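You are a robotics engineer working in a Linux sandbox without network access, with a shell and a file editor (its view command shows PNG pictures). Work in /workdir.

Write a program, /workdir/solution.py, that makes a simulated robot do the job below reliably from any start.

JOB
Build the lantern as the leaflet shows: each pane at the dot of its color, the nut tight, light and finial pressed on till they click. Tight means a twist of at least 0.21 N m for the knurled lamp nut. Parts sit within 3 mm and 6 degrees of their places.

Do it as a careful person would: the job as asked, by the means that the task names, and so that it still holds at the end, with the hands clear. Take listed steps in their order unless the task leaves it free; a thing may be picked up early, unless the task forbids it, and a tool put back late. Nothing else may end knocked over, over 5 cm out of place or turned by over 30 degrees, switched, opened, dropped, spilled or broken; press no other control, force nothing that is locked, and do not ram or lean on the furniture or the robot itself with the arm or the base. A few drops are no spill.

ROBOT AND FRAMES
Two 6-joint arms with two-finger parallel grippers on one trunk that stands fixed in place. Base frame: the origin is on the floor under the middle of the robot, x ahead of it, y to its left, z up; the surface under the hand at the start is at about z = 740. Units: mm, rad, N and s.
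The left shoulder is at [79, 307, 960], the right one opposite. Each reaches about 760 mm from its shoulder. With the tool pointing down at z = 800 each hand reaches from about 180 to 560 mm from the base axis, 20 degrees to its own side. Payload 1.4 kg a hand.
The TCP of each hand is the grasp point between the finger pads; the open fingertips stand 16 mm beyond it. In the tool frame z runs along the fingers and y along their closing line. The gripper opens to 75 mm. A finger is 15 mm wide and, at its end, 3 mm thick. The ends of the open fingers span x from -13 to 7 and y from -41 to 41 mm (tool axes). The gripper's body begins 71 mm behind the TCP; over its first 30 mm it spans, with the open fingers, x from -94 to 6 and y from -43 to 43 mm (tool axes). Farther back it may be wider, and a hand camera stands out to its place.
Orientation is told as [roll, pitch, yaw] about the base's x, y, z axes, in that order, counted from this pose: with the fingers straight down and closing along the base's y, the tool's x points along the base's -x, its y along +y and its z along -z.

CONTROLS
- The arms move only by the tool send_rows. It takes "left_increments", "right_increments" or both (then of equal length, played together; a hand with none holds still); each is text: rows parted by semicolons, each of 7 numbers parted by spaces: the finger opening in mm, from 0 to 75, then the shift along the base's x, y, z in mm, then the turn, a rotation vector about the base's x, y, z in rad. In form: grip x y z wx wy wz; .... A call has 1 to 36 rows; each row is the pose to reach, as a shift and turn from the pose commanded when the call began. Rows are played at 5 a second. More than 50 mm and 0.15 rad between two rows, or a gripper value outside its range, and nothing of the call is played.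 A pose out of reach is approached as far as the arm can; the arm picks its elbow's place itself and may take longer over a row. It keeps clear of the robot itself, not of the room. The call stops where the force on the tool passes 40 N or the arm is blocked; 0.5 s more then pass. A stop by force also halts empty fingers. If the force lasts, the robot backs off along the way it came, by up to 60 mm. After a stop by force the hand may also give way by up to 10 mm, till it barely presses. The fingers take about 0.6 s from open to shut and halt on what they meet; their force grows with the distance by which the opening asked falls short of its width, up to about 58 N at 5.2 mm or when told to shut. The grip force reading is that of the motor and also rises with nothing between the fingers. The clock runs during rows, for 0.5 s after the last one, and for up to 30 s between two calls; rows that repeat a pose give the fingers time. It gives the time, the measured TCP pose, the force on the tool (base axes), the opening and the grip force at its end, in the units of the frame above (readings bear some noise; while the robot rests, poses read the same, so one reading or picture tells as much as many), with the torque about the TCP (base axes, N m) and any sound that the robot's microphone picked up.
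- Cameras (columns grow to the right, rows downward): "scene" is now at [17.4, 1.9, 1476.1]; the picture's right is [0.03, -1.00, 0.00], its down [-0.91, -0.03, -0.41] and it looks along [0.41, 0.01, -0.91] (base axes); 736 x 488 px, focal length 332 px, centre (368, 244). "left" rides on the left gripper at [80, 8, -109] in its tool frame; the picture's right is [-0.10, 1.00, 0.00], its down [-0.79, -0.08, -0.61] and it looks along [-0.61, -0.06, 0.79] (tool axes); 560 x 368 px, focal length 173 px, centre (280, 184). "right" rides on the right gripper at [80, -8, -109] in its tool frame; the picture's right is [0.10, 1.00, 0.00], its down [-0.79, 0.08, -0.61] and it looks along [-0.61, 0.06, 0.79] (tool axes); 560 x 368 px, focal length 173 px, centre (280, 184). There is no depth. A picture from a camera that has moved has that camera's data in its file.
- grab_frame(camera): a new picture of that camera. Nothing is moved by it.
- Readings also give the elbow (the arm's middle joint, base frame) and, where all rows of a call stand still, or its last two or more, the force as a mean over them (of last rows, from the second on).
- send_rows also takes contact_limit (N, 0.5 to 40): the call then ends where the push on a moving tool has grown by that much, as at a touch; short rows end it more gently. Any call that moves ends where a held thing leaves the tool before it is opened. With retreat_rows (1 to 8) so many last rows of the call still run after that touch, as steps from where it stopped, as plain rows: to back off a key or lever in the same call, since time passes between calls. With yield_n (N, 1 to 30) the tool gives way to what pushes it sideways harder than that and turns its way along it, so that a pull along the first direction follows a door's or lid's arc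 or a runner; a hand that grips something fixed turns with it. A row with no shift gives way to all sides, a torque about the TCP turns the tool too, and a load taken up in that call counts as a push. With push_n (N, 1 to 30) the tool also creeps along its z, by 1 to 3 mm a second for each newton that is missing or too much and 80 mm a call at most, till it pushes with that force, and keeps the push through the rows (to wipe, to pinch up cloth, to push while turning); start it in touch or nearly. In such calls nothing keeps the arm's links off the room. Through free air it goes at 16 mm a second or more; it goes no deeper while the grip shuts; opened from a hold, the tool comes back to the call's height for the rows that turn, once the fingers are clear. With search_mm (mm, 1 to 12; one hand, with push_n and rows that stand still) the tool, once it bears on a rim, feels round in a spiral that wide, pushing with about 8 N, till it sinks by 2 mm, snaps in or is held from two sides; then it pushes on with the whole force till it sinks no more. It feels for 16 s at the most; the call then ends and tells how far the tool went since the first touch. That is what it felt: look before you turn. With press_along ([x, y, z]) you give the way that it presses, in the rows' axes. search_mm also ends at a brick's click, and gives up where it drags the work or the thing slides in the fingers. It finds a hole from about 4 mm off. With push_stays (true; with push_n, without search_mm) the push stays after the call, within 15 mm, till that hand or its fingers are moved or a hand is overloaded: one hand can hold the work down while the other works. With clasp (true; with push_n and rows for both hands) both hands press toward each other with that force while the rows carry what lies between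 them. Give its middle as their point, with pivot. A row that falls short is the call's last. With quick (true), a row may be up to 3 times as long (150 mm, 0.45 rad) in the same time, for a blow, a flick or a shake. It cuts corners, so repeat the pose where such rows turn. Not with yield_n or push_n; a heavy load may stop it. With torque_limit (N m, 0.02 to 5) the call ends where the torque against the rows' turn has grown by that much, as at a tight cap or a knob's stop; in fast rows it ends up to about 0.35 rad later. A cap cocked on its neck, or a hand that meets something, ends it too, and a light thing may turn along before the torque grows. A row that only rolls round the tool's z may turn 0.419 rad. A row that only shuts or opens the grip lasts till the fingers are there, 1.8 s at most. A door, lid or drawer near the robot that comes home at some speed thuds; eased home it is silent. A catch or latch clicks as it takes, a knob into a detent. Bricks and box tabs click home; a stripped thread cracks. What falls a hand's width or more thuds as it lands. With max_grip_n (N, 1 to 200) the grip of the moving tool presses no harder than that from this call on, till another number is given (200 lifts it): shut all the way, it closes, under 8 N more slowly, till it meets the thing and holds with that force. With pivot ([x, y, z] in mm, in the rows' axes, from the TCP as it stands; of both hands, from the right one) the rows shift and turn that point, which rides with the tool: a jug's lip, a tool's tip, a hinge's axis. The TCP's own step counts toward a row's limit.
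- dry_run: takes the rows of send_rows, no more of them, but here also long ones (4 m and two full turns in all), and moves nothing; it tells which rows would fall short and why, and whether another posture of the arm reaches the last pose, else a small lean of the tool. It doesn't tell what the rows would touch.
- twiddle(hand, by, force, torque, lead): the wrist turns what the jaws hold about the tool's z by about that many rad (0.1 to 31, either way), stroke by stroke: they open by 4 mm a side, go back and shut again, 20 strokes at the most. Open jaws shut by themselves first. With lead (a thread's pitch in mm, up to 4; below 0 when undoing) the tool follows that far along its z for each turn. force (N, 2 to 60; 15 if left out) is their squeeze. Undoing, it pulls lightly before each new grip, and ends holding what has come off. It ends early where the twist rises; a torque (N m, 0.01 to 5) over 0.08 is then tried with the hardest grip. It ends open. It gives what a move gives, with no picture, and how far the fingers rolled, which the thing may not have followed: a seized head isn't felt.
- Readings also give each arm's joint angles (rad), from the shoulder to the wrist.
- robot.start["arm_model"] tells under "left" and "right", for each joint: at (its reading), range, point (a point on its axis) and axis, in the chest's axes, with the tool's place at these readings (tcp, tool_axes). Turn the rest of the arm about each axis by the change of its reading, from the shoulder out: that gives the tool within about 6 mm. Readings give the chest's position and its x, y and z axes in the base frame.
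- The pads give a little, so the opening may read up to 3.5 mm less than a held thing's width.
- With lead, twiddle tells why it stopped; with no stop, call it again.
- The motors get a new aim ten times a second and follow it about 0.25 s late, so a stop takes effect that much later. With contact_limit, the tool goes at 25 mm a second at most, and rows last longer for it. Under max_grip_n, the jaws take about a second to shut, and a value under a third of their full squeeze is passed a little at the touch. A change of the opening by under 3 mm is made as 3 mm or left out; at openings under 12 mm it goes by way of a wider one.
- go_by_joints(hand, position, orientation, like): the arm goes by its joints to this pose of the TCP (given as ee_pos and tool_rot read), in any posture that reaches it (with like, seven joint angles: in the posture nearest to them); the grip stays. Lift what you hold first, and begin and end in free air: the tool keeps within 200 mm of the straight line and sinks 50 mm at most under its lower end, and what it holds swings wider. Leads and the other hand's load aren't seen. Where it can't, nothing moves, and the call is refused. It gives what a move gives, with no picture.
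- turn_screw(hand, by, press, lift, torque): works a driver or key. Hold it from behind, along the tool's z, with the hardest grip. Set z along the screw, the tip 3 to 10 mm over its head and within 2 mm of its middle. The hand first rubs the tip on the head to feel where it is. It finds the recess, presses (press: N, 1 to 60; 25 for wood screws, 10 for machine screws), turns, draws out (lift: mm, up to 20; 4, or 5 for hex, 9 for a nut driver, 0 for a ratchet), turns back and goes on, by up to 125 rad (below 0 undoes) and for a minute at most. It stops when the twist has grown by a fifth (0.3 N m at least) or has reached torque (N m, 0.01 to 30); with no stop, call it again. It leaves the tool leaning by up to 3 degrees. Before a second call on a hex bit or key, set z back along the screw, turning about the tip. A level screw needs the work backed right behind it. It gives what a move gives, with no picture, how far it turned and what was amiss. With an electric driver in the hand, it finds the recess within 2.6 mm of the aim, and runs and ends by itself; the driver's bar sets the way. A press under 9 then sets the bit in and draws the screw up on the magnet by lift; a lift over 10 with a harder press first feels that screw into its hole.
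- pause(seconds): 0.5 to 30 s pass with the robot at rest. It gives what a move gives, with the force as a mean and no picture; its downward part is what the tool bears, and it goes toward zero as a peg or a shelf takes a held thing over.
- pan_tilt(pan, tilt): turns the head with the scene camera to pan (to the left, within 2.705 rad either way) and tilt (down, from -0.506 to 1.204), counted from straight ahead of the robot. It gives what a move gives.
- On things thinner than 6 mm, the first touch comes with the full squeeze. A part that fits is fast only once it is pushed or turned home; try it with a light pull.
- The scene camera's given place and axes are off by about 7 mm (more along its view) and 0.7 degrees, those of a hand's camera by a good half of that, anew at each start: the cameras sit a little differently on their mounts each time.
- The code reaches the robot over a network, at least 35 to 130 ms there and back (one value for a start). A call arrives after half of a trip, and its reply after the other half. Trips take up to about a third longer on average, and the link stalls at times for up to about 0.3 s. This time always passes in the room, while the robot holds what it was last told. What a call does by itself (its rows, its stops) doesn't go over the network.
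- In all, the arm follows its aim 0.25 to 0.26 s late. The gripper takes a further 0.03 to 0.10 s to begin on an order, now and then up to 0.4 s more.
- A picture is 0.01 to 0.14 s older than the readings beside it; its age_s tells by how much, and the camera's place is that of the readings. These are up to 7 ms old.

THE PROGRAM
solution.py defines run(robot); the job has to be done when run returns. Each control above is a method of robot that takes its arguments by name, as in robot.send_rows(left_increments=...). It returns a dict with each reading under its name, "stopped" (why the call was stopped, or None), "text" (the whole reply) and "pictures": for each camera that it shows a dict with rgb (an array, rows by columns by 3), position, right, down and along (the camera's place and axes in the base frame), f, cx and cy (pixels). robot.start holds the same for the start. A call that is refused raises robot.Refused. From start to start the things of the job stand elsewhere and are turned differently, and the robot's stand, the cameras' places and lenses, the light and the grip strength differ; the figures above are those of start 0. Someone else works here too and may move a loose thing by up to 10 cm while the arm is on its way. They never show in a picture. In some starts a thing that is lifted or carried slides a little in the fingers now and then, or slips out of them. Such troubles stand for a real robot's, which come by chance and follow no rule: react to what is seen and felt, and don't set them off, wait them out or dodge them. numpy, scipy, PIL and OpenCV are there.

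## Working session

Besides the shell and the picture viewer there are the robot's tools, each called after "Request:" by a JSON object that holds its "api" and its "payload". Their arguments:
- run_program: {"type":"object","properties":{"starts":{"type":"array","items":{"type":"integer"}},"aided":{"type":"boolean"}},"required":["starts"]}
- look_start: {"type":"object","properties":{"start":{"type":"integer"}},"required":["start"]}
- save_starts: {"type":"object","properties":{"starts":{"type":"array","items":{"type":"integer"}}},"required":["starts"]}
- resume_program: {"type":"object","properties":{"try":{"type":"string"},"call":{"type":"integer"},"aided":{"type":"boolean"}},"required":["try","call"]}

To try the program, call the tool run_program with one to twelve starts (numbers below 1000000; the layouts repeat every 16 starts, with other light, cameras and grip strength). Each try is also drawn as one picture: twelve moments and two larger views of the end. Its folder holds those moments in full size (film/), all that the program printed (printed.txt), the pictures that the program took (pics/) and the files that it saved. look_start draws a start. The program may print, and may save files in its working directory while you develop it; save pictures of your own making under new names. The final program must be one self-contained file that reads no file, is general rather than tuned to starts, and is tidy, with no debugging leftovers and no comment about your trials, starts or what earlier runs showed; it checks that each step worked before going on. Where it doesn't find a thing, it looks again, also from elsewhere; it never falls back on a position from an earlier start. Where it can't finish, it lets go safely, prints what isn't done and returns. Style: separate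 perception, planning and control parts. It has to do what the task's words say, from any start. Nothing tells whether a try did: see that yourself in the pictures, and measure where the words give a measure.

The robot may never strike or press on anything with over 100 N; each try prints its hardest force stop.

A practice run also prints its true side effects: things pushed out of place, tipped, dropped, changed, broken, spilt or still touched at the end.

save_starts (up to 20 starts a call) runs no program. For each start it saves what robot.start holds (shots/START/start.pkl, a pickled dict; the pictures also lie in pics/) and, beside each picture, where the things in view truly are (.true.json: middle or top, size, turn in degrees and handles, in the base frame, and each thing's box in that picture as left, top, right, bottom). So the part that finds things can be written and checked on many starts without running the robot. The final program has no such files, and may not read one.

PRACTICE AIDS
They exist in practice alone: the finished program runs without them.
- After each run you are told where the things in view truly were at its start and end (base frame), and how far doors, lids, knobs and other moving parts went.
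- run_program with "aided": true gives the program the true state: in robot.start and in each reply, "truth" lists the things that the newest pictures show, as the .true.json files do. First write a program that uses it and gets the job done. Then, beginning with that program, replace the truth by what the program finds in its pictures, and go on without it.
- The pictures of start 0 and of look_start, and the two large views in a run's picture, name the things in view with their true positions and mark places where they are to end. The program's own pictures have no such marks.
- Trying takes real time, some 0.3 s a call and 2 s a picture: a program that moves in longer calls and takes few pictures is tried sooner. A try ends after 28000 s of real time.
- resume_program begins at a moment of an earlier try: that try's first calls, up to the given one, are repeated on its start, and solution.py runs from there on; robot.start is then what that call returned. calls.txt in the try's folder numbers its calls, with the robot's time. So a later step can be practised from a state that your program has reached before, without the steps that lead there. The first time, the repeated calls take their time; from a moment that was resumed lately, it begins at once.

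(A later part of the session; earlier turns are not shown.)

```bash
cd /workdir/dev; cat p1_geom.py p2_arm.py
```

```text
import collections
import functools
import itertools
import math

import cv2
import numpy as np
from scipy.sparse.csgraph import dijkstra
from scipy.spatial import ConvexHull
from scipy.spatial.distance import cdist
from scipy.spatial.transform import Rotation

cv2.setNumThreads(1)


# =============================================================================
# Geometry. Poses are 4x4 matrices; lengths are mm, angles rad.
# =============================================================================

UP = np.array([0.0, 0.0, 1.0])
DEG = math.pi / 180


def rotation(vector):
    return cv2.Rodrigues(np.asarray(vector, float).reshape(3, 1))[0]


def rotation_vector(matrix):
    return Rotation.from_matrix(matrix[:3, :3]).as_rotvec()


def frame(position=(0, 0, 0), turn=(0, 0, 0)):
    """A pose from a position and either a rotation vector or a matrix."""
    turn = np.asarray(turn, float)
    pose = np.eye(4)
    pose[:3, :3] = turn if turn.ndim == 2 else rotation(turn)
    pose[:3, 3] = position
    return pose


def upright(position, yaw=0.0):
    return frame(position, (0, 0, yaw))


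def inverse(pose):
    return frame(-pose[:3, :3].T @ pose[:3, 3], pose[:3, :3].T)


def apply(pose, points):
    return np.asarray(points, float) @ pose[:3, :3].T + pose[:3, 3]


def shifted(pose, shift):
    return frame(pose[:3, 3] + shift, pose[:3, :3])


def nudged(pose, step):
    """The pose shifted and turned about its origin, both in the outer axes."""
    return frame(pose[:3, 3] + step[:3], rotation(step[3:6]) @ pose[:3, :3])


def turned_about(pose, point, turn):
    spin = rotation(turn)
    return frame(point - spin @ point, spin) @ pose


def difference(target, pose):
    """The step that nudges pose onto target."""
    return np.r_[target[:3, 3] - pose[:3, 3], rotation_vector(target[:3, :3] @ pose[:3, :3].T)]


def straight_line(start, end, spacing=5.0):
    """Poses from start to end, both included."""
    step = difference(end, start)
    count = math.ceil(max(length(step[:3]), 150 * length(step[3:]), 1e-6) / spacing)
    return np.array([nudged(start, step * k / count) for k in range(count + 1)])


def unit(vector):
    vector = np.asarray(vector, float)
    return vector / np.maximum(np.linalg.norm(vector, axis=-1, keepdims=True), 1e-9)


def length(vector):
    return float(np.linalg.norm(vector))


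def heading(angle):
    return np.array([math.cos(angle), math.sin(angle), 0.0])


def azimuth(vector):
    return math.atan2(vector[1], vector[0])


def wrap(angle, period=2 * math.pi):
    return (angle + period / 2) % period - period / 2


def yaw_of(pose):
    return azimuth(pose[:3, 0])


def lean_of(pose):
    return math.acos(np.clip(pose[2, 2], -1, 1))


def regular_polygon(radius, sides, phase=0.0, centre=(0, 0)):
    angles = phase + np.arange(sides) * 2 * math.pi / sides
    return np.c_[np.cos(angles), np.sin(angles)] * radius + centre[:2]


def at_height(outline, z):
    return np.c_[outline, np.full(len(outline), float(z))]


def nearest_rotation(matrix):
    u, _, vt = np.linalg.svd(matrix)
    return u @ vt


class Shape:
    """A rigid thing: convex solids that hide and collide, and edges that show in pictures."""

    def __init__(self):
        self.points = np.zeros((0, 3))
        self.tangents = np.zeros((0, 3))
        self.planes = np.zeros((0, 4))
        self.solids = []
        self.hulls = []
        self.cones = []

    def line(self, a, b, spacing=3.0):
        a, b = np.asarray(a, float), np.asarray(b, float)
        count = max(1, round(length(b - a) / spacing) - 1)
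        along = np.arange(1, count + 1)[:, None] / (count + 1)
        return self._edge(a + along * (b - a), np.tile(unit(b - a), (count, 1)))

    def loop(self, corners, spacing=3.0):
        for a, b in zip(corners, np.roll(corners, -1, axis=0)):
            self.line(a, b, spacing)
        return self

    def circle(self, centre, radius, spacing=3.0):
        ring = at_height(regular_polygon(1.0, max(12, round(2 * math.pi * radius / spacing))), 0)
        return self._edge(ring * radius + centre, np.cross(UP, ring))

    def solid(self, corners):
        self.solids.append(len(self.planes))
        self.planes = np.vstack([self.planes, np.unique(ConvexHull(corners).equations.round(5), axis=0)])
        self.hulls.append(corners)
        return self

    def box(self, low, high):
        return self.solid(np.array(list(itertools.product(*zip(low, high))), float))

    def prism(self, outline, low, high, spacing=None):
        """An upright convex prism; its edges are used only if they are given a spacing."""
        bottom, top = at_height(outline, low), at_height(outline, high)
        if spacing:
            self.loop(bottom, spacing).loop(top, spacing)
            for a, b in zip(bottom, top):
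                self.line(a, b, spacing)
        return self.solid(np.vstack([bottom, top]))

    def lathe(self, profile, spacing=3.0, centre=(0, 0), rims=True):
        """A body of revolution about z, from (radius, height) pairs going upward."""
        for (r0, z0), (r1, z1) in zip(profile, profile[1:]):
            if z1 > z0:
                self.cones.append((np.array([*centre, 0.0]), r0, z0, r1, z1, spacing))
                self.solid(np.vstack([at_height(regular_polygon(r, 16, centre=centre), z)
                                      for r, z in ((r0, z0), (r1, z1))]))
        for radius, z in profile if rims else ():
            if radius > 2:
                self.circle((*centre, z), radius, spacing)
        return self

    def _edge(self, points, tangents):
        self.points = np.vstack([self.points, points])
        self.tangents = np.vstack([self.tangents, tangents])
        return self

    def edges_from(self, eye):
        """Points and tangents of the edges and contours seen from eye (own axes)."""
        points, tangents = [self.points], [self.tangents]
        for centre, r0, z0, r1, z1, spacing in self.cones:
            x, y, z = eye - centre
            cosine = (r0 + (r1 - r0) * (z - z0) / (z1 - z0)) / max(math.hypot(x, y), 1e-6)
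            if abs(cosine) < 0.98:
                count = max(1, round(math.hypot(r1 - r0, z1 - z0) / spacing))
                along = (np.arange(count)[:, None] + 0.5) / count
                for side in (-1, 1):
                    out = heading(math.atan2(y, x) + side * math.acos(cosine))
                    a, b = centre + out * r0 + UP * z0, centre + out * r1 + UP * z1
                    points.append(a + along * (b - a))
                    tangents.append(np.tile(unit(b - a), (count, 1)))
        points, tangents = np.vstack(points), np.vstack(tangents)
        seen = ~self.hides(points, eye, -0.1)
        return points[seen], tangents[seen]

    def hides(self, points, eye, margin):
        """Which points lie behind or inside the solids, grown by margin, as seen from eye."""
        if not self.solids or not len(points):
            return np.zeros(len(points), bool)
        start = (self.planes[:, :3] @ points.T + self.planes[:, 3:] - margin).astype(np.float32)
        change = (self.planes @ np.r_[eye, 1.0] - margin).astype(np.float32)[:, None] - start
        crossing = -start / np.where(change == 0, np.float32(1e-9), change)
        enter = np.maximum.reduceat(np.where(change < 0, crossing, 0), self.solids)
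        leave = np.minimum.reduceat(np.where(change >= 0, crossing, 1), self.solids)
        return (np.maximum(enter, 0) < np.minimum(leave, 1)).any(axis=0)

    def clearance(self, points):
        """A lower bound of each point's distance from the solids."""
        return np.maximum.reduceat(self.planes[:, :3] @ points.T + self.planes[:, 3:], self.solids).min(axis=0)

    def corners(self):
        return np.vstack(self.hulls)

    def bounds(self):
        return self.corners.min(axis=0), self.corners.max(axis=0)

    def middle(self):
        return np.mean(self.bounds, axis=0)

    def radius(self):
        return float(np.linalg.norm(self.corners - self.middle, axis=1).max())

    def inner(self):
        """Some points well inside the shape."""
        points = np.random.default_rng(0).uniform(*self.bounds, (1500, 3))
        return points[self.clearance(points) < -1][:36]

    def balls(self):
        """Balls (x, y, z, radius) that roughly fill the shape."""
        axes = [np.linspace(low + 2, high - 2, math.ceil((high - low) / 14) + 1) for low, high in zip(*self.bounds)]
        grid = np.unique(np.array(list(itertools.product(*axes))), axis=0)
        grid = grid[self.clearance(grid) < 3]
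        return np.c_[grid, np.full(len(grid), 3.0)]


# =============================================================================
# Model of the robot. Its joints are turn, shoulder, elbow, wrist pitch, wrist yaw and roll.
# =============================================================================

SIDES = {"left": 1, "right": -1}
TOOL_DOWN = np.diag([-1.0, 1.0, -1.0])


def tool_pose(position, yaw=0.0, tilt=0.0):
    """The tool with its closing line level, pointing down and tilted toward the heading yaw."""
    return frame(position, rotation(UP * yaw) @ rotation((0, -tilt, 0)) @ TOOL_DOWN)


class Linkage:
    """Closed-form kinematics of one arm; every method takes stacks of poses or joints."""

    SHOULDER_OUT, UPPER, FORE, WRIST = 20.0, 264.0, (-60.0, 245.0), 74.0
    WRIST_TO_TCP = np.array([44.0, 0.0, 166.4])
    LOW = np.array([-2.55, -1.536, 0.035, -1.536, -1.536, -2.059])
    HIGH = np.array([2.55, 2.059, 3.054, 1.536, 1.536, 2.059])

    def __init__(self, side, chest):
        self.root = np.asarray(chest, float) + (60.0, 300.0 * side, 0.0)

    def joints(self, poses, offsets=0.0):
        """Joint angles, and how far (rad) they are from the nearest limit; below 0 out of reach."""
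        axes = poses[..., :3, :3]
        wrist = poses[..., :3, 3] - axes @ self.WRIST_TO_TCP - self.root
        turn = np.arctan2(wrist[..., 1], wrist[..., 0])
        out = np.stack([np.cos(turn), np.sin(turn), np.zeros_like(turn)], axis=-1)
        along = axes[..., 2]
        pitch = np.arctan2((along * out).sum(axis=-1), along[..., 2])
        pitch = np.where(pitch < -0.5, pitch + 2 * math.pi, pitch)
        yaw = np.arcsin(np.clip(np.cross(out, along)[..., 2], -1, 1))
        across = out * np.cos(pitch)[..., None] - UP * np.sin(pitch)[..., None]
        roll = np.arctan2(-(across * axes[..., 1]).sum(axis=-1), (across * axes[..., 0]).sum(axis=-1))
        u = np.hypot(wrist[..., 0], wrist[..., 1]) - self.SHOULDER_OUT - self.WRIST * np.sin(pitch)
        z = wrist[..., 2] - self.WRIST * np.cos(pitch)
        fore = math.hypot(*self.FORE)
        cosine = (u * u + z * z - self.UPPER ** 2 - fore ** 2) / (2 * self.UPPER * fore)
        bend = np.arccos(np.clip(cosine, -1, 1))
        shoulder = np.arctan2(u, z) - np.arctan2(fore * np.sin(bend), self.UPPER + fore * np.cos(bend))
        elbow = bend - math.atan2(*self.FORE)
        angles = np.stack([turn, shoulder, elbow, pitch - shoulder - elbow, yaw, roll], axis=-1) - offsets
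        margin = np.minimum(angles - self.LOW, self.HIGH - angles).min(axis=-1)
        return angles, np.minimum(margin, np.minimum(bend - 0.3, (1 - cosine) * 4))

    def chain(self, angles):
        """The tool's pose, and each joint's axis and a point on it."""
        turn, shoulder, elbow, wrist, yaw, roll = np.moveaxis(np.asarray(angles, float), -1, 0)[..., None]
        out = np.concatenate([np.cos(turn), np.sin(turn), np.zeros_like(turn)], axis=-1)
        side = np.cross(UP, out)

        def pitched(angle):
            return out * np.cos(angle) - UP * np.sin(angle), out * np.sin(angle) + UP * np.cos(angle)

        points = [self.root + 0 * out, self.root + self.SHOULDER_OUT * out]
        points.append(points[-1] + self.UPPER * pitched(shoulder)[1])
        across, along = pitched(shoulder + elbow)
        points.append(points[-1] + self.FORE[0] * across + self.FORE[1] * along)
        across, along = pitched(shoulder + elbow + wrist)
        points += [points[-1] + self.WRIST * along] * 2
        z = along * np.cos(yaw) + side * np.sin(yaw)
        x = across * np.cos(roll) + np.cross(z, across) * np.sin(roll)
        poses = np.zeros(x.shape[:-1] + (4, 4))
        poses[..., :3, :3] = np.stack([x, np.cross(z, x), z], axis=-1)
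        poses[..., :3, 3] = points[-1] + poses[..., :3, :3] @ self.WRIST_TO_TCP
        poses[..., 3, 3] = 1
        return poses, np.stack([UP + 0 * out, side, side, side, -across, z], axis=-2), np.stack(points, axis=-2)


class Calibration:
    """Where hand and camera truly are, given the readings; learnt from sightings of the base.

    Its values are six joint offsets, six joints' give under the arm's weight (rad per N m),
    the error of the camera's mount and the error of the arm's root.
    """

    MOUNTS = {1: frame((80, 7.7, -108.6), (-0.49664, -0.54734, 1.6017)),
              -1: frame((80, -7.7, -108.6), (-0.53356, -0.48354, 1.41522))}
    GIVE = np.array([0.0, 0.03, 0.06, 0.35, 0.7, 0.3]) * DEG
    SPREAD = np.r_[np.array([0.6, 0.6, 0.6, 2.5, 2.5, 2.5, 0.01, 0.03, 0.04, 0.15, 0.2, 0.2]) * DEG,
                   2.2, 2.2, 4.0, 0.004, 0.004, 0.004, 15, 15, 10, 0.01, 0.012, 0.015]
    NOISE = np.array([0.5, 0.5, 0.5, 0.002, 0.002, 0.002])

    def __init__(self, side, chest):
        self.side, self.linkage = side, Linkage(side, chest)
        self.values = np.zeros(len(self.SPREAD))
        self.whitening = np.diag(1 / self.SPREAD)
        self.expected = self.values.copy()
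        self.sightings = []

    def mount(self, values=None):
        values = self.values if values is None else values
        return self.MOUNTS[self.side] @ frame(values[12:15], values[15:18])

    def _root(self, values):
        return shifted(turned_about(np.eye(4), self.linkage.root, values[21:24]), values[18:21])

    def _weight_torques(self, angles):
        tool, axes, points = self.linkage.chain(angles)
        gripper = tool[..., :3, 3] + tool[..., :3, :3] @ (-40.0, 0.0, -95.0)
        centres = np.concatenate([(points[..., :5, :] + points[..., 1:, :]) / 2, gripper[..., None, :]], axis=-2)
        weights = np.triu(np.tile([0.0, 1.4, 1.0, 0.45, 0.4, 0.7], (6, 1))) * 9.81e-3
        levers = weights @ centres - weights.sum(axis=1)[:, None] * points
        return (axes * np.cross(UP, levers)).sum(axis=-1)

    def chain(self, angles, values=None):
        """The true pose of the tool and places of the joints at these joint readings."""
        values = self.values if values is None else values
        bent = angles + values[:6] + (self.GIVE + values[6:12]) * self._weight_torques(angles)
        tool, _, points = self.linkage.chain(bent)
        root = self._root(values)
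        return root @ tool, apply(root, points)

    def tool(self, angles):
        return self.chain(angles)[0]

    def joints(self, poses):
        """The joint readings that bring the tool to these true poses, and their margins."""
        angles, margin = self.linkage.joints(inverse(self._root(self.values)) @ poses, self.values[:6])
        return angles - (self.GIVE + self.values[6:12]) * self._weight_torques(angles), margin

    def set_mount(self, values, covariance):
        floor = np.diag([0.3, 0.3, 0.5, 0.002, 0.002, 0.002]) ** 2
        self.values[12:18] = self.expected[12:18] = values
        self.whitening[12:18, 12:18] = np.linalg.cholesky(np.linalg.inv(covariance + floor)).T

    def learn(self, angles, seen, true):
        """Take in that a thing at the pose true was seen at the pose seen in the camera."""
        self.sightings.append((angles, inverse(seen), true))
        angles, back, true = (np.array(column) for column in zip(*self.sightings))

        def misses(values):
            error = np.linalg.inv(true) @ self.chain(angles, values)[0] @ self.mount(values) @ np.linalg.inv(back)
            return np.c_[error[:, :3, 3], Rotation.from_matrix(error[:, :3, :3]).as_rotvec()] / self.NOISE

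        for _ in range(2):
            miss = misses(self.values)
            weights = 1 / np.sqrt(1 + (miss ** 2).sum(axis=1, keepdims=True) / 30)
            slopes = np.column_stack([((misses(self.values + step) - miss) * weights).ravel() / step.max()
                                      for step in np.diag(self.SPREAD * 1e-3)])
            wanted = np.r_[-(miss * weights).ravel(), self.whitening @ (self.expected - self.values)]
            self.values += np.linalg.lstsq(np.vstack([slopes, self.whitening]) * self.SPREAD, wanted,
                                           rcond=None)[0] * self.SPREAD


class Hand:
    """The gripper's form in the tool's axes."""

    OPEN = 75.0
    PINCH = np.array([0.0, 0.0, 10.0])
    LEVELS = np.array([16, 8, 0, -10, -25, -40, -53])
    THICKNESS = {-1: np.array([2.4, 3.9, 5.3, 7.0, 13.1, 19.4, 24.8]),
                 1: np.array([2.2, 3.9, 5.5, 7.6, 14.4, 21.4, 25.6])}
    NEAR_EDGE = {-1: 6.0 + (16 - LEVELS) * 0.0014, 1: 6.0 - (16 - LEVELS) * 0.027}
    FAR_EDGE = np.array([-6.6, -13.0, -19.8, -27.7, -39.9, -52.0, -63.0])

    @classmethod
    def _fingers(cls, side, gap):
        """For each finger, three of its edges from the tip upward."""
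        for finger in (-1, 1):
            way = finger * side
            back = np.c_[cls.NEAR_EDGE[finger], way * (gap / 2 + cls.THICKNESS[finger]), cls.LEVELS]
            face = np.c_[cls.NEAR_EDGE[finger], np.full(7, way * gap / 2), cls.LEVELS]
            far = np.c_[cls.FAR_EDGE, way * (gap / 2 + np.maximum(0, -cls.LEVELS) * 0.04), cls.LEVELS]
            yield back, face, far

    @classmethod
    def outline(cls, side, gap):
        """The fingers' edges as the hand's own camera sees them."""
        shape = Shape()
        for back, face, far in cls._fingers(side, gap):
            for edge in (back, far[:5]):
                for a, b in zip(edge, edge[1:]):
                    shape.line(a, b, 2.0)
            shape.line(face[0], back[0], 0.6)
        return shape

    @classmethod
    @functools.lru_cache(maxsize=64)
    def shape(cls, side, gap):
        """Solids that hide things."""
        shape = Shape()
        for edges, levels in itertools.product(cls._fingers(side, gap), ([0, 3], [3, 6])):
            shape.solid(np.vstack([edge[levels] for edge in edges]))
        reach = max(43.0, gap / 2 + 27)
        shape.box((-76, -reach, -72), (9, reach, -53)).box((-94, -45, -101), (7, 45, -71))
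        return shape.prism(regular_polygon(33, 12, centre=(-44, 0)), -200, -101)

    @classmethod
    @functools.lru_cache(maxsize=64)
    def balls(cls, gap):
        """Balls (x, y, z, radius) that fill the hand."""
        balls = []
        for z, count in ((14.5, 3), (8, 3), (0, 4), (-9, 4), (-19, 4), (-31, 4), (-45, 3), (-60, 3)):
            radius = np.interp(-z, -cls.LEVELS, cls.THICKNESS[1]) / 2 + 0.5
            for x in np.linspace(7 - radius, np.interp(-z, -cls.LEVELS, cls.FAR_EDGE) + radius, count):
                balls += [(x, way * (gap / 2 + radius - 0.5), z, radius) for way in (-1, 1)]
        balls += [(x, y, -64, 12) for x in (-62, -34, -5) for y in (-32, -11, 11, 32)]
        balls += [(x, y, -85, 17) for x in (-80, -56, -32, -8) for y in (-30, -10, 10, 30)]
        balls += [(-44, 0, z, 35) for z in (-115, -140)]
        balls += [(x, y, z, 6) for x, z in ((-70, -59), (-88, -77)) for y in (-36, -20, -7, 0, 7, 20, 36)]
        balls += [(x, 0, -122, 12) for x in (5, 25, 45, 65)] + [(84, y, -116, 14) for y in (-9, 9)]
        return np.array(balls, float)
```

```bash
cd /workdir/dev; cat p3_vision.py p4_parts.py p5_see.py
```

```text
# =============================================================================
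# Perception, part 1: pictures, and fitting shapes to their edges.
# =============================================================================

class View:
    """A picture, with its lens and the best known pose of its camera (right, down, along)."""

    OPPONENT = np.array([[0.3, 0.55, 0.15], [0.75, -0.75, 0.0], [0.3, 0.3, -0.6]], np.float32)
    BINS = 12

    def __init__(self, picture):
        self.rgb = np.asarray(picture["rgb"], np.float32)
        self.focal = float(picture["f"])
        self.centre = np.array([picture["cx"], picture["cy"]]) - 0.5
        axes = np.column_stack([picture["right"], picture["down"], picture["along"]])
        self.told = frame(picture["position"], nearest_rotation(axes))
        self.pose = self.told
        self.size = np.array(self.rgb.shape[1::-1])
        self.gain = 120.0 / max(np.percentile(self.rgb[::4, ::4, 1], 70), 20.0)
        self.image = cv2.GaussianBlur(self.rgb @ self.OPPONENT.T * np.float32(self.gain), (0, 0), 0.5)
        self.blockers = []
        self._strength = None

    def pixels(self, local):
        return local[..., :2] / np.maximum(local[..., 2:], 1.0) * self.focal + self.centre

    def project(self, points):
        return self.pixels(apply(inverse(self.pose), points))

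    def rays(self, pixels):
        slope = (np.asarray(pixels, float) - self.centre) / self.focal
        return np.concatenate([slope, np.ones_like(slope[..., :1])], axis=-1) @ self.pose[:3, :3].T

    def on_plane(self, pixels, z):
        rays = self.rays(pixels)
        return self.pose[:3, 3] + rays * (z - self.pose[2, 3]) / np.minimum(rays[..., 2:], -1e-3)

    def inside(self, pixels, border=3):
        return np.all((pixels > border) & (pixels < self.size - 1 - border), axis=-1)

    @staticmethod
    def sample(image, pixels):
        count = pixels.size // 2
        grid = np.resize(pixels.astype(np.float32), (count // 256 + 1, 256, 2))
        values = cv2.remap(image, grid, None, cv2.INTER_LINEAR, borderMode=cv2.BORDER_REPLICATE)
        return values.reshape((-1,) + image.shape[2:])[:count].reshape(pixels.shape[:-1] + image.shape[2:])

    def blocked(self, local):
        """Which points (camera axes) are out of the picture or behind the robot's own hands."""
        hidden = ~self.inside(self.pixels(local)) | (local[:, 2] < 15)
        for shape, in_camera, margin in self.blockers:
            back = inverse(in_camera)
            hidden |= shape.hides(apply(back, local), back[:3, 3], margin)
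        return hidden

    def normals(self, local, tangents):
        along = tangents[..., :2] * local[..., 2:] - local[..., :2] * tangents[..., 2:]
        return unit(along[..., ::-1] * [-1, 1])

    def find_edges(self, pixels, normals, reach):
        """Offsets along the normals to the likeliest edges, and how clear each is (0 to 1)."""
        steps = np.arange(-math.ceil(reach * 2) - 2, math.ceil(reach * 2) + 3) * 0.5
        across = pixels[:, None] + normals[:, None] * steps[:, None]
        side = (normals[:, ::-1] * [0.7, -0.7])[:, None]
        profile = sum(self.sample(self.image, across + side * k) for k in (-1, 0, 1)) / 3
        slope = np.linalg.norm(profile[:, 2:] - profile[:, :-2], axis=2)
        before, here, after = slope[:, :-2], slope[:, 1:-1], slope[:, 2:]
        offsets = steps[2:-2] + 0.25 * (before - after) / np.minimum(before + after - 2 * here, -1e-3)
        clarity = np.where((here >= before) & (here > after), here ** 2 / (here ** 2 + 10.0 ** 2), 0)
        best = np.argmax(clarity * here ** 0.25 * np.exp(-(steps[2:-2] / reach) ** 2), axis=1)
        rows = np.arange(len(pixels))
        return np.clip(offsets[rows, best], -reach - 1, reach + 1), clarity[rows, best]

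    def colours(self):
        return Colours(self)

    @property
    def strength(self):
        """For each edge direction, a map of how well an edge of that direction shows."""
        if self._strength is None:
            gx = cv2.Sobel(self.image, cv2.CV_32F, 1, 0, scale=1 / 8)
            gy = cv2.Sobel(self.image, cv2.CV_32F, 0, 1, scale=1 / 8)
            ones = np.ones(3, np.float32)
            xx, yy, xy = (gx * gx) @ ones, (gy * gy) @ ones, (gx * gy) @ ones
            scale = 1 / (xx + yy + 7.0 ** 2)
            cosine, sine = (xx - yy) * scale, 2 * xy * scale
            self._strength = np.stack([
                cv2.GaussianBlur(cosine * math.cos(a) + sine * math.sin(a), (0, 0), 0.8)
                for a in np.arange(self.BINS) * 2 * math.pi / self.BINS])
        return self._strength

    def match(self, points, tangents, in_camera):
        """Mean edge strength under the given edge points, for each of many poses (n x 4 x 4)."""
        axes = in_camera[:, :3, :3].transpose(0, 2, 1)
        local = points @ axes + in_camera[:, None, :3, 3]
        normals = self.normals(local, tangents @ axes)
        bins = np.rint(np.arctan2(normals[..., 1], normals[..., 0]) * self.BINS / math.pi).astype(int)
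        pixels = np.clip(np.rint(self.pixels(local)).astype(int), 0, self.size - 1)
        return self.strength[bins % self.BINS, pixels[..., 1], pixels[..., 0]].mean(axis=1)


def hidden_by(things, points, eye, margin=0.8):
    """Which points lie behind these things, as seen from eye."""
    hidden = np.zeros(len(points), bool)
    rays, distances = unit(points - eye), np.linalg.norm(points - eye, axis=1)
    for thing in things:
        line, radius = thing.middle - eye, thing.shape.radius + margin
        along = rays @ line
        near = ~hidden & (line @ line - along ** 2 < radius ** 2) & (along - radius < distances) & (along > -radius)
        if near.any():
            back = inverse(thing.pose)
            hidden[near] = thing.shape.hides(apply(back, points[near]), apply(back, eye), margin)
    return hidden


def visible_edges(group, things, eye, hidden=lambda points: np.zeros(len(points), bool)):
    """Points and tangents (base frame) along those edges of the group that show from eye."""
    found = []
    for thing in group:
        points, tangents = thing.shape.edges_from(apply(inverse(thing.pose), eye))
        edges = np.c_[apply(thing.pose, points), tangents @ thing.pose[:3, :3].T]
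        edges = edges[~hidden(edges[:, :3])]
        found.append(edges[~hidden_by([other for other in things if other is not thing], edges[:, :3], eye)])
    return np.hsplit(np.vstack(found), 2)


class Outline:
    """The edges of a group of things that a view should show."""

    def __init__(self, view, group, things=()):
        self.view, back = view, inverse(view.pose)
        self.points, self.tangents = visible_edges(group, things, view.pose[:3, 3],
                                                   lambda points: view.blocked(apply(back, points)))

    def scores(self, to_camera, most=140):
        """How well the edges show, summed, for each of many maps from the base frame to the camera's."""
        if not len(self.points):
            return np.zeros(len(to_camera))
        chosen = np.linspace(0, len(self.points) - 1, min(most, len(self.points))).astype(int)
        return len(self.points) * np.concatenate([self.view.match(self.points[chosen], self.tangents[chosen], part)
                                                  for part in np.array_split(to_camera, len(to_camera) // 500 + 1)])


class Fit:
    """The outcome of fit_edges: parameters, their covariance, and per outline its points and hits."""

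    def __init__(self, values, covariance, hits, counts):
        self.values, self.covariance = values, covariance
        self.hits, self.counts = np.array(hits), np.array(counts)

    def quality(self, which=slice(None), prior=3):
        """The share of the expected edges that show, over the chosen outlines."""
        return float(np.sum(self.hits[which]) / (np.sum(self.counts[which]) + prior))


def fit_edges(outlines, to_cameras, spread, start=None, reaches=(2.5, 1.8, 1.3, 1.2)):
    """Adjust parameters till the outlines lie on edges in the pictures.

    to_cameras(values) gives for each outline the map from its points to its camera's axes;
    spread is the prior standard deviation of each parameter about zero.
    """
    spread = np.asarray(spread, float)
    values = np.zeros(len(spread)) if start is None else np.array(start, float)
    pixel_noise = 0.6
    for reach in reaches:
        found = []
        for outline, to_camera in zip(outlines, to_cameras(values)):
            view, local = outline.view, apply(to_camera, outline.points)
            pixels, normals = view.pixels(local), view.normals(local, outline.tangents @ to_camera[:3, :3].T)
            offsets, clarity = view.find_edges(pixels, normals, reach) if len(local) else ([], [])
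            found.append((normals, (pixels * normals).sum(axis=1) + offsets, clarity))

        def misses(trial):
            return np.concatenate([
                (outline.view.pixels(apply(to_camera, outline.points)) * normals).sum(axis=1) - lines
                for outline, (normals, lines, _), to_camera in zip(outlines, found, to_cameras(trial))])

        clarity = np.concatenate([entry[2] for entry in found])
        miss = misses(values)
        slopes = np.column_stack([(misses(values + step) - miss) / 1e-3 for step in np.diag(spread * 1e-3)])
        scaled = values / spread
        for width in (0.5 * reach, 0.35 * reach, 0.3 * reach):
            weights = clarity / (1 + (miss / width) ** 2) ** 2 / pixel_noise ** 2
            information = slopes.T @ (slopes * weights[:, None]) + np.eye(len(spread))
            step = -np.linalg.solve(information, slopes.T @ (weights * miss) + scaled)
            scaled, miss = scaled + step, miss + slopes @ step
        values = scaled * spread
    counts = [len(outline.points) for outline in outlines]
    hits = [part.sum() for part in np.split(clarity * (np.abs(miss) < 0.7), np.cumsum(counts)[:-1])]
    return Fit(values, np.linalg.inv(information) * np.outer(spread, spread), hits, counts)


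# =============================================================================
# The kit. A part's origin is on its axis, on the face it rests on; the base's is on its top.
# =============================================================================

TABLE = 740.0
BASE_TOP = TABLE + 24
NUT_SEAT, THREAD_START, THREAD_TOP, ROD_TIP = 128.0, 133.5, 139.0, 167.5
PITCH = 1.0
POST_RING, DOT_RING = 68.0, 72.0
POST_HEIGHT, TENON, PIN = 96.0, 16.0, 8.5
PANE_WIDTH, PANE_HEIGHT = 57.0, 95.0


def rectangle(half_x, half_y):
    return np.array([(half_x, half_y), (-half_x, half_y), (-half_x, -half_y), (half_x, -half_y)])


def ring_shape(profile, bore, spacing=3.0):
    shape = Shape().lathe(profile, spacing)
    return shape.circle((0, 0, 0), bore, spacing).circle((0, 0, profile[-1][1]), bore, spacing)


def base_shape():
    shape = Shape().prism(regular_polygon(95, 6, 30 * DEG), -22, 0, 6)
    for k in range(6):
        corner = (30 + 60 * k) * DEG
        shape.loop(at_height(regular_polygon(8.25, 3, corner + math.pi, heading(corner) * POST_RING), 0))
        shape.circle(heading(60 * k * DEG) * DOT_RING, 6.4)
    shape.lathe([(4.7, 0), (4.7, THREAD_TOP - 1)], 5, rims=False)
    return shape.lathe([(2.8, THREAD_TOP - 1), (2.8, ROD_TIP)], 2.5, rims=False).circle((0, 0, ROD_TIP), 2.8)


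def post_shape():
    """A hexagonal bar with a groove in every other face (one faces x), a pin and a tenon."""
    shape = Shape()
    half = np.array([(5.05, 2.65), (9.53, 2.65), (9.53, 5.5)])
    thirds = [rotation(UP * k * 120 * DEG)[:2, :2] for k in range(3)]
    wing = np.vstack([half, (half * (1, -1))[::-1] @ thirds[1].T])
    outline = np.vstack([wing @ third.T for third in thirds])
    for third in thirds:
        shape.prism(wing @ third.T, 0, POST_HEIGHT)
    shape.prism(outline[[0, 5, 6, 11, 12, 17]], 0, POST_HEIGHT)
    shape.loop(at_height(outline, 0), 1.7).loop(at_height(outline, POST_HEIGHT), 1.7)
    for k, corner in enumerate(outline):
        if k % 6 not in (0, 5):
            shape.line((*corner, 0), (*corner, POST_HEIGHT), 7)
    shape.lathe([(3, POST_HEIGHT), (3, POST_HEIGHT + 2.5), (1, POST_HEIGHT + PIN)], 1.7, rims=False)
    shape.prism(regular_polygon(8.4, 3, math.pi), 3 - TENON, 0, 1.7)
    tip = at_height(regular_polygon(6.0, 3, math.pi), -TENON)
    return shape.loop(tip, 1.7).solid(np.vstack([tip, at_height(regular_polygon(8.4, 3, math.pi), 3 - TENON)]))


def roof_shape():
    shape = Shape().prism(regular_polygon(88, 6), 0, 7.5, 6).lathe([(22, 7.5), (22, 22)])
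    for centre in regular_polygon(POST_RING, 6):
        shape.circle((*centre, 0), 3.8).circle((*centre, 7.5), 3.8)
    return shape.circle((0, 0, 0), 5.2).circle((0, 0, 22), 5.2)


def finial_shape():
    shape = Shape().lathe([(8, 0), (8, 9), (5, 12.3), (9, 17.8), (9, 22.4), (1.8, 30.3)], 1.5, rims=False)
    return shape.circle((0, 0, 0), 8, 1.5).circle((0, 0, 9), 8, 1.5).circle((0, 0, 0), 3.0, 1.5)


def leaflet_shape():
    """A card that leans back on its prop; its face looks toward -x."""
    face = np.array([(0, -210, 0), (0, 210, 0), (150, 210, 257), (150, -210, 257)], float)
    return Shape().solid(np.vstack([face, face[:2] + (160, 0, 0)]))


SHAPES = {
    "base": base_shape(),
    "light": ring_shape([(24.7, 0), (24.7, 15), (13.8, 15), (13.8, 21.7)], 5.1),
    "tube": ring_shape([(19, 0), (19, 60)], 15.5),
    "post": post_shape(),
    "pane": Shape().prism(rectangle(PANE_WIDTH / 2, 2), 0, PANE_HEIGHT, 3),
    "roof": roof_shape(),
    "cap": ring_shape([(20, 0), (20, 5), (15.1, 9.8)], 5.1),
    "nut": ring_shape([(13.9, 0), (13.9, 10.8)], 5.1, 2.0),
    "bead": ring_shape([(9.3, 0), (12, 2.8), (12, 14.8), (9.2, 18)], 3.1, 2.0),
    "finial": finial_shape(),
    "post rack": Shape().prism(rectangle(69, 44), 0, 24, 5),
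    "pane rack": Shape().prism(rectangle(39.6, 104.6), 0, 24, 5),
    "leaflet": leaflet_shape(),
    "stand": Shape().box((-200, -400, 600), (160, 400, 895)),
}

# What stands in the racks, how deep, and where.
RACKS = {
    "post rack": ("post", TENON + 1, [upright((x, y, 23.3), 120 * DEG) for x in (-48, 0, 48) for y in (-24, 24)]),
    "pane rack": ("pane", 18.0, [upright((0, y, 6)) for y in np.linspace(-85, 85, 6)]),
}


def lying(height, lift=0.0):
    """A part on its side, its own z along x and its own x downward."""
    return frame((0, 0, height), (0, math.pi / 2 - lift, 0))


# For each kind its colour, and the ways it rests on the table: a pose, and the turn after which that looks the same.
LOOKS = {
    "base": ("warm", [(frame(UP * (BASE_TOP - TABLE)), 60)]),
    "roof": ("warm", [(np.eye(4), 60)]),
    "post rack": ("warm", [(np.eye(4), 360)]),
    "pane rack": ("vivid", [(np.eye(4), 180)]),
    "light": ("pale", [(np.eye(4), 0)]),
    "tube": ("pale", [(np.eye(4), 0), (lying(19), 180)]),
    "cap": ("warm", [(np.eye(4), 0)]),
    "nut": ("warm", [(np.eye(4), 0)]),
    "bead": ("teal", [(np.eye(4), 0), (lying(12), 180)]),
    "finial": ("warm", [(lying(8, 3 * DEG), 360), (np.eye(4), 0)]),
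    "post": ("warm", [(lying(9.5), 360), (lying(9.5) @ upright((0, 0, 0), math.pi), 360)]),
    "pane": ("vivid", [(lying(2) @ upright((0, 0, 0), math.pi / 2), 180)]),
}

# How a part is held: width and height of the grip, how far the fingertips reach beyond it, the tilt of the
# tool that suits it best, the squeeze (N), and the number of turns about its axis that map it on itself.
# How it is fitted: how near its axis it has to enter, and the depth over which it has to be pressed to click.
Handling = collections.namedtuple("Handling", "width height beyond tilt squeeze turns tolerance snap")
HANDLING = {
    "light": Handling(49.0, 16.0, 6.0, 55, 58, 24, 0.8, 20.0),
    "tube": Handling(38.0, 50.0, 6.0, 60, 15, 24, 1.2, 0.0),
    "post": Handling(19.0, 68.0, 6.0, 35, 58, 3, 0.7, 0.0),
    "pane": Handling(4.0, 76.0, 6.0, 35, 58, 2, 0.7, 0.0),
    "roof": Handling(44.0, 17.5, 6.0, 30, 58, 6, 0.8, 0.0),
    "cap": Handling(40.0, 8.8, 6.0, 20, 58, 24, 0.8, 0.0),
    "nut": Handling(27.5, 11.0, 6.0, 20, 58, 24, 0.8, 0.0),
    "bead": Handling(24.0, 12.5, 6.0, 20, 58, 24, 0.5, 0.0),
    "finial": Handling(18.0, 19.0, 4.5, 55, 58, 24, 0.5, 8.0),
}


class Thing:
    """A part or a fixture, where it is believed to be, and the place in a fixture that it fills."""

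    def __init__(self, kind, pose, shape=None):
        self.kind, self.pose = kind, pose
        self.shape = shape or SHAPES[kind]
        self.place, self.seated = None, False
        self.dot = None
        self.sure = True

    @property
    def middle(self):
        return apply(self.pose, self.shape.middle)

    @property
    def carrier(self):
        return self.place.carrier if self.place else None


class Place:
    """Where a part can go: a pose in a fixture or on the table, and the heights above it where the way narrows."""

    def __init__(self, kind, local, gates=(), carrier=None, dot=None):
        self.kind, self.local, self.gates, self.carrier, self.dot = kind, local, gates, carrier, dot
        self.entry = max(gates, default=0.0)
        self.tip = -UP * TENON * (kind == "post")

    @property
    def pose(self):
        return self.carrier.pose @ self.local if self.carrier else self.local


def as_delivered(kind):
    """A thing of this kind, with what stands in it."""
    group = [Thing(kind, np.eye(4))]
    content, depth, poses = RACKS.get(kind, (None, 0.0, []))
    for pose in poses:
        group.append(Thing(content, pose))
        group[-1].place = Place(content, pose, [depth], group[0])
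    return group


def leaflet_steps(base):
    """The steps of the leaflet; each is a list of places, to be filled in any order."""
    def on_rod(kind, height, *gates, yaw=0.0):
        return [Place(kind, upright(UP * height, yaw), [gate - height for gate in (ROD_TIP, *gates)], base)]

    sides = np.arange(6) * 60 * DEG
    posts = [Place("post", upright(heading(a) * POST_RING, a), [TENON], base) for a in sides + 30 * DEG]
    panes = [Place("pane", upright(heading(a) * POST_RING * math.cos(30 * DEG), a + 90 * DEG), [POST_HEIGHT], base, dot)
             for dot, a in enumerate(sides)]
    return [on_rod("light", 0.0, THREAD_TOP), on_rod("tube", 16.0, 22.0), posts, panes,
            on_rod("roof", POST_HEIGHT, THREAD_TOP, POST_HEIGHT + PIN, yaw=30 * DEG), on_rod("cap", 118.0, THREAD_TOP),
            on_rod("nut", THREAD_START, THREAD_TOP), on_rod("bead", THREAD_TOP), on_rod("finial", 157.0)]


# =============================================================================
# Perception, part 2: where things stand, and how a part lies in the hand.
# =============================================================================

def motions_about(pose, radius, spacing, turns=((0, 0, 0),), axes=(0, 1)):
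    """Rigid motions that turn about the pose's origin and shift over a grid along two of its axes."""
    line = np.arange(-round(radius / spacing), round(radius / spacing) + 1) * spacing
    shifts = np.zeros((len(line) ** 2, 4, 4))
    shifts[:, list(axes), 3] = list(itertools.product(line, line))
    return pose @ np.concatenate([frame(turn=turn) + shifts for turn in turns]) @ inverse(pose)


def turns_up_to(angle, step, axis=UP):
    return np.linspace(-angle, angle, 2 * math.ceil(angle / step) + 1)[:, None] * axis


def best_motion(outlines, motions, doubt=0.06):
    """Of many rigid motions, the one after which the outlines show best; small ones are favoured."""
    points = np.vstack([outline.points for outline in outlines])
    if not len(points):
        return np.eye(4)
    scores = sum(outline.scores(inverse(outline.view.pose) @ motions) for outline in outlines) / (len(points) + 10)
    corners = np.c_[[points.min(axis=0), points.max(axis=0)], [1, 1]].T
    sizes = np.linalg.norm(motions @ corners - corners, axis=1).mean(axis=1)
    return motions[np.argmax(scores - doubt * sizes / max(sizes.max(), 1e-6))]


def moved(group, things, motion):
    """Copies of the group after the motion, and the things with these copies in their place."""
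    copies = [Thing(thing.kind, motion @ thing.pose, thing.shape) for thing in group]
    return copies, copies + [thing for thing in things if thing not in group]


def locate(views, group, things, radius=6.0, turn=0.0, spread=(4, 4, 0.7, 0.003, 0.003, 0.1)):
    """Look for things that stand together near where they are believed; gives their motion and the fit."""
    anchor = upright(group[0].middle)
    spacing = max(0.8, min(length(group[0].middle - view.pose[:3, 3]) / view.focal for view in views))
    guess = best_motion([Outline(view, group, things) for view in views],
                        motions_about(anchor, radius, spacing, turns_up_to(turn, 2 * spacing / group[0].shape.radius)))
    group, things = moved(group, things, guess)
    anchor = guess @ anchor

    def motion(step):
        return nudged(anchor, step) @ inverse(anchor)

    fit = fit_edges([Outline(view, group, things) for view in views],
                    lambda step: [inverse(view.pose) @ motion(step) for view in views], spread)
    return motion(fit.values) @ guess, fit


def register(outline, anchor, slide=6.0, sweep=1.5 * DEG):
    """The step that puts a camera right by the outline of known things, and how well they then show.

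    Either the camera is a little off its reckoned pose, or the things have slid about anchor.
    """
    pose = outline.view.pose
    turns = np.arange(-sweep, sweep, 0.9 / outline.view.focal)
    searches = [np.eye(4)[None], pose @ np.array([frame(turn=(a, b, 0)) for a in turns for b in turns]) @ inverse(pose),
                motions_about(anchor, slide, 1.2, turns_up_to(0.5 * slide * DEG, 1.2 * DEG))]
    best = None
    for motions in searches:
        fit = fit_edges([outline], lambda step: [inverse(nudged(pose, step))], (4, 4, 3, 0.015, 0.015, 0.025),
                        difference(inverse(best_motion([outline], motions)) @ pose, pose))
        if best is None or fit.quality() > best.quality() + 0.01:
            best = fit
    return best.values, best.quality()


def fit_mount(view, side, gap):
    """How the hand's camera sits off its drawn place, judged by the fingers in its picture."""
    drawn = Calibration.MOUNTS[side]
    outline = Outline(view, [Thing("fingers", view.pose @ inverse(drawn), Hand.outline(side, gap))])
    shifts = np.array(list(itertools.product(np.arange(-8, 8.1, 0.7), np.arange(-8, 8.1, 0.7), range(-10, 11, 2))))
    to_cameras = np.tile(inverse(view.pose), (len(shifts), 1, 1))
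    to_cameras[:, :3, 3] -= shifts
    return fit_edges([outline], lambda step: [inverse(view.pose @ frame(step[:3], step[3:]))], Calibration.SPREAD[12:18],
                     np.r_[shifts[outline.scores(to_cameras).argmax()], 0, 0, 0], (2.0, 1.5, 1.2, 1.2))


def sight(view, thing, things, sweep):
    """The pose of a thing in the axes of a camera that may be turned off by sweep, and how well it shows."""
    turns = np.array(list(itertools.product(*[np.arange(-sweep, sweep, 0.5 * DEG)] * 2, (-sweep / 3, 0, sweep / 3))))
    motions = np.tile(np.eye(4), (len(turns), 1, 1))
    motions[:, :3, :3] = Rotation.from_rotvec(turns).as_matrix()
    guess = best_motion([Outline(view, [thing], things)], view.pose @ motions @ inverse(view.pose), 0.0)
    back, pose = inverse(view.pose), guess @ thing.pose
    fit = fit_edges([Outline(view, *moved([thing], things, guess))], lambda step: [back @ nudged(pose, step) @ inverse(pose)],
                    (10, 10, 10, 0.1, 0.1, 0.1), reaches=(5.0, 4.0, 3.0, 2.0, 1.5, 1.2))
    return back @ nudged(pose, fit.values), fit.quality()


def set_right(view, landmarks, things, slide=6.0):
    """Put a view's camera right by landmarks; gives its motion and how well they show."""
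    step, quality = register(Outline(view, landmarks, things), upright(landmarks[0].pose[:3, 3]), slide)
    reckoned, view.pose = view.pose, nudged(view.pose, step)
    return view.pose @ inverse(reckoned), quality


def fit_seated(views, thing, things, highest=14.0):
    """Where a part is that should sit at its believed pose but may be stuck above it, and how well it shows."""
    outlines = [Outline(view, [thing], things) for view in views]
    guess = best_motion(outlines, np.array([frame(UP * z) for z in np.arange(-1, highest, 0.5)]))
    pose = guess @ thing.pose
    group, things = moved([thing], things, guess)
    fit = fit_edges([Outline(view, group, things) for view in views],
                    lambda step: [inverse(view.pose) @ nudged(pose, step) @ inverse(pose) for view in views],
                    (0.7, 0.7, 2.0, 0.015, 0.015, 0.03))
    return nudged(pose, fit.values), fit.quality()


Sighting = collections.namedtuple("Sighting", "in_tool tool slid part marks")


def fit_load(views, kind, in_tool, mount, landmarks, things, slide=4.0):
    """Fit a held part and the landmarks about it in the holder's view (the first) and in others.

    The part may have slid between the pads by that much. Gives its pose in the tool, the pose of
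    that tool, how the landmarks have slid, and how well part and landmarks show.
    """
    held = Thing(kind, views[0].pose @ inverse(mount) @ in_tool)
    anchor = upright(landmarks[0].pose[:3, 3])
    marks = [Outline(view, landmarks, things + [held]) for view in views]
    steps = [register(outline, anchor)[0] for outline in marks]
    reckoned = [view.pose for view in views]
    for view, step in zip(views, steps):
        view.pose = nudged(view.pose, step)
    tool = views[0].pose @ inverse(mount)
    held.pose = tool @ in_tool
    large = held.shape.radius > 30
    turns = turns_up_to(slide * 1.5 * DEG * (large or slide > 8), 1.5 * DEG, np.array([0.0, 1.0, 0.0]))
    held.pose = best_motion([Outline(view, [held], things) for view in views],
                            motions_about(tool @ frame(Hand.PINCH), slide, 0.8, turns, (0, 2)), 0.1) @ held.pose
    in_tool = inverse(tool) @ held.pose
    parts = [Outline(view, [held], things) for view in views]

    def unpack(values):
        grasp = turned_about(shifted(in_tool, values[:3]), Hand.PINCH, values[3:6])
        slid = anchor @ upright((*values[6:8], 0), values[8]) @ inverse(anchor)
        return grasp, slid, [nudged(pose, step) for pose, step in zip(reckoned, values[9:].reshape(-1, 6))]

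    def to_cameras(values):
        grasp, slid, cameras = unpack(values)
        motion = cameras[0] @ inverse(held.pose @ inverse(grasp) @ mount)
        return [inverse(camera) @ motion for camera in cameras] + [inverse(camera) @ slid for camera in cameras]

    camera_spread = np.tile([1.0, 1.0, 1.0, 0.005, 0.005, 0.005], len(views))
    fit = fit_edges(parts + marks, to_cameras,
                    np.r_[2.0, 0.5, 2.0, 0.015, 0.06 if large else 0.02, 0.015, 2.0, 2.0, 0.02, camera_spread],
                    np.r_[np.zeros(9), np.ravel(steps)])
    grasp, slid, cameras = unpack(fit.values)
    note('   fit', np.array([fit.quality(k) for k in range(len(parts + marks))]), fit.counts, 'sd', np.sqrt(np.diag(fit.covariance))[:3])
    return Sighting(grasp, cameras[0] @ inverse(mount), slid, fit.quality(slice(len(views))),
                    min(fit.quality(k) for k in range(len(views), 2 * len(views))))
```

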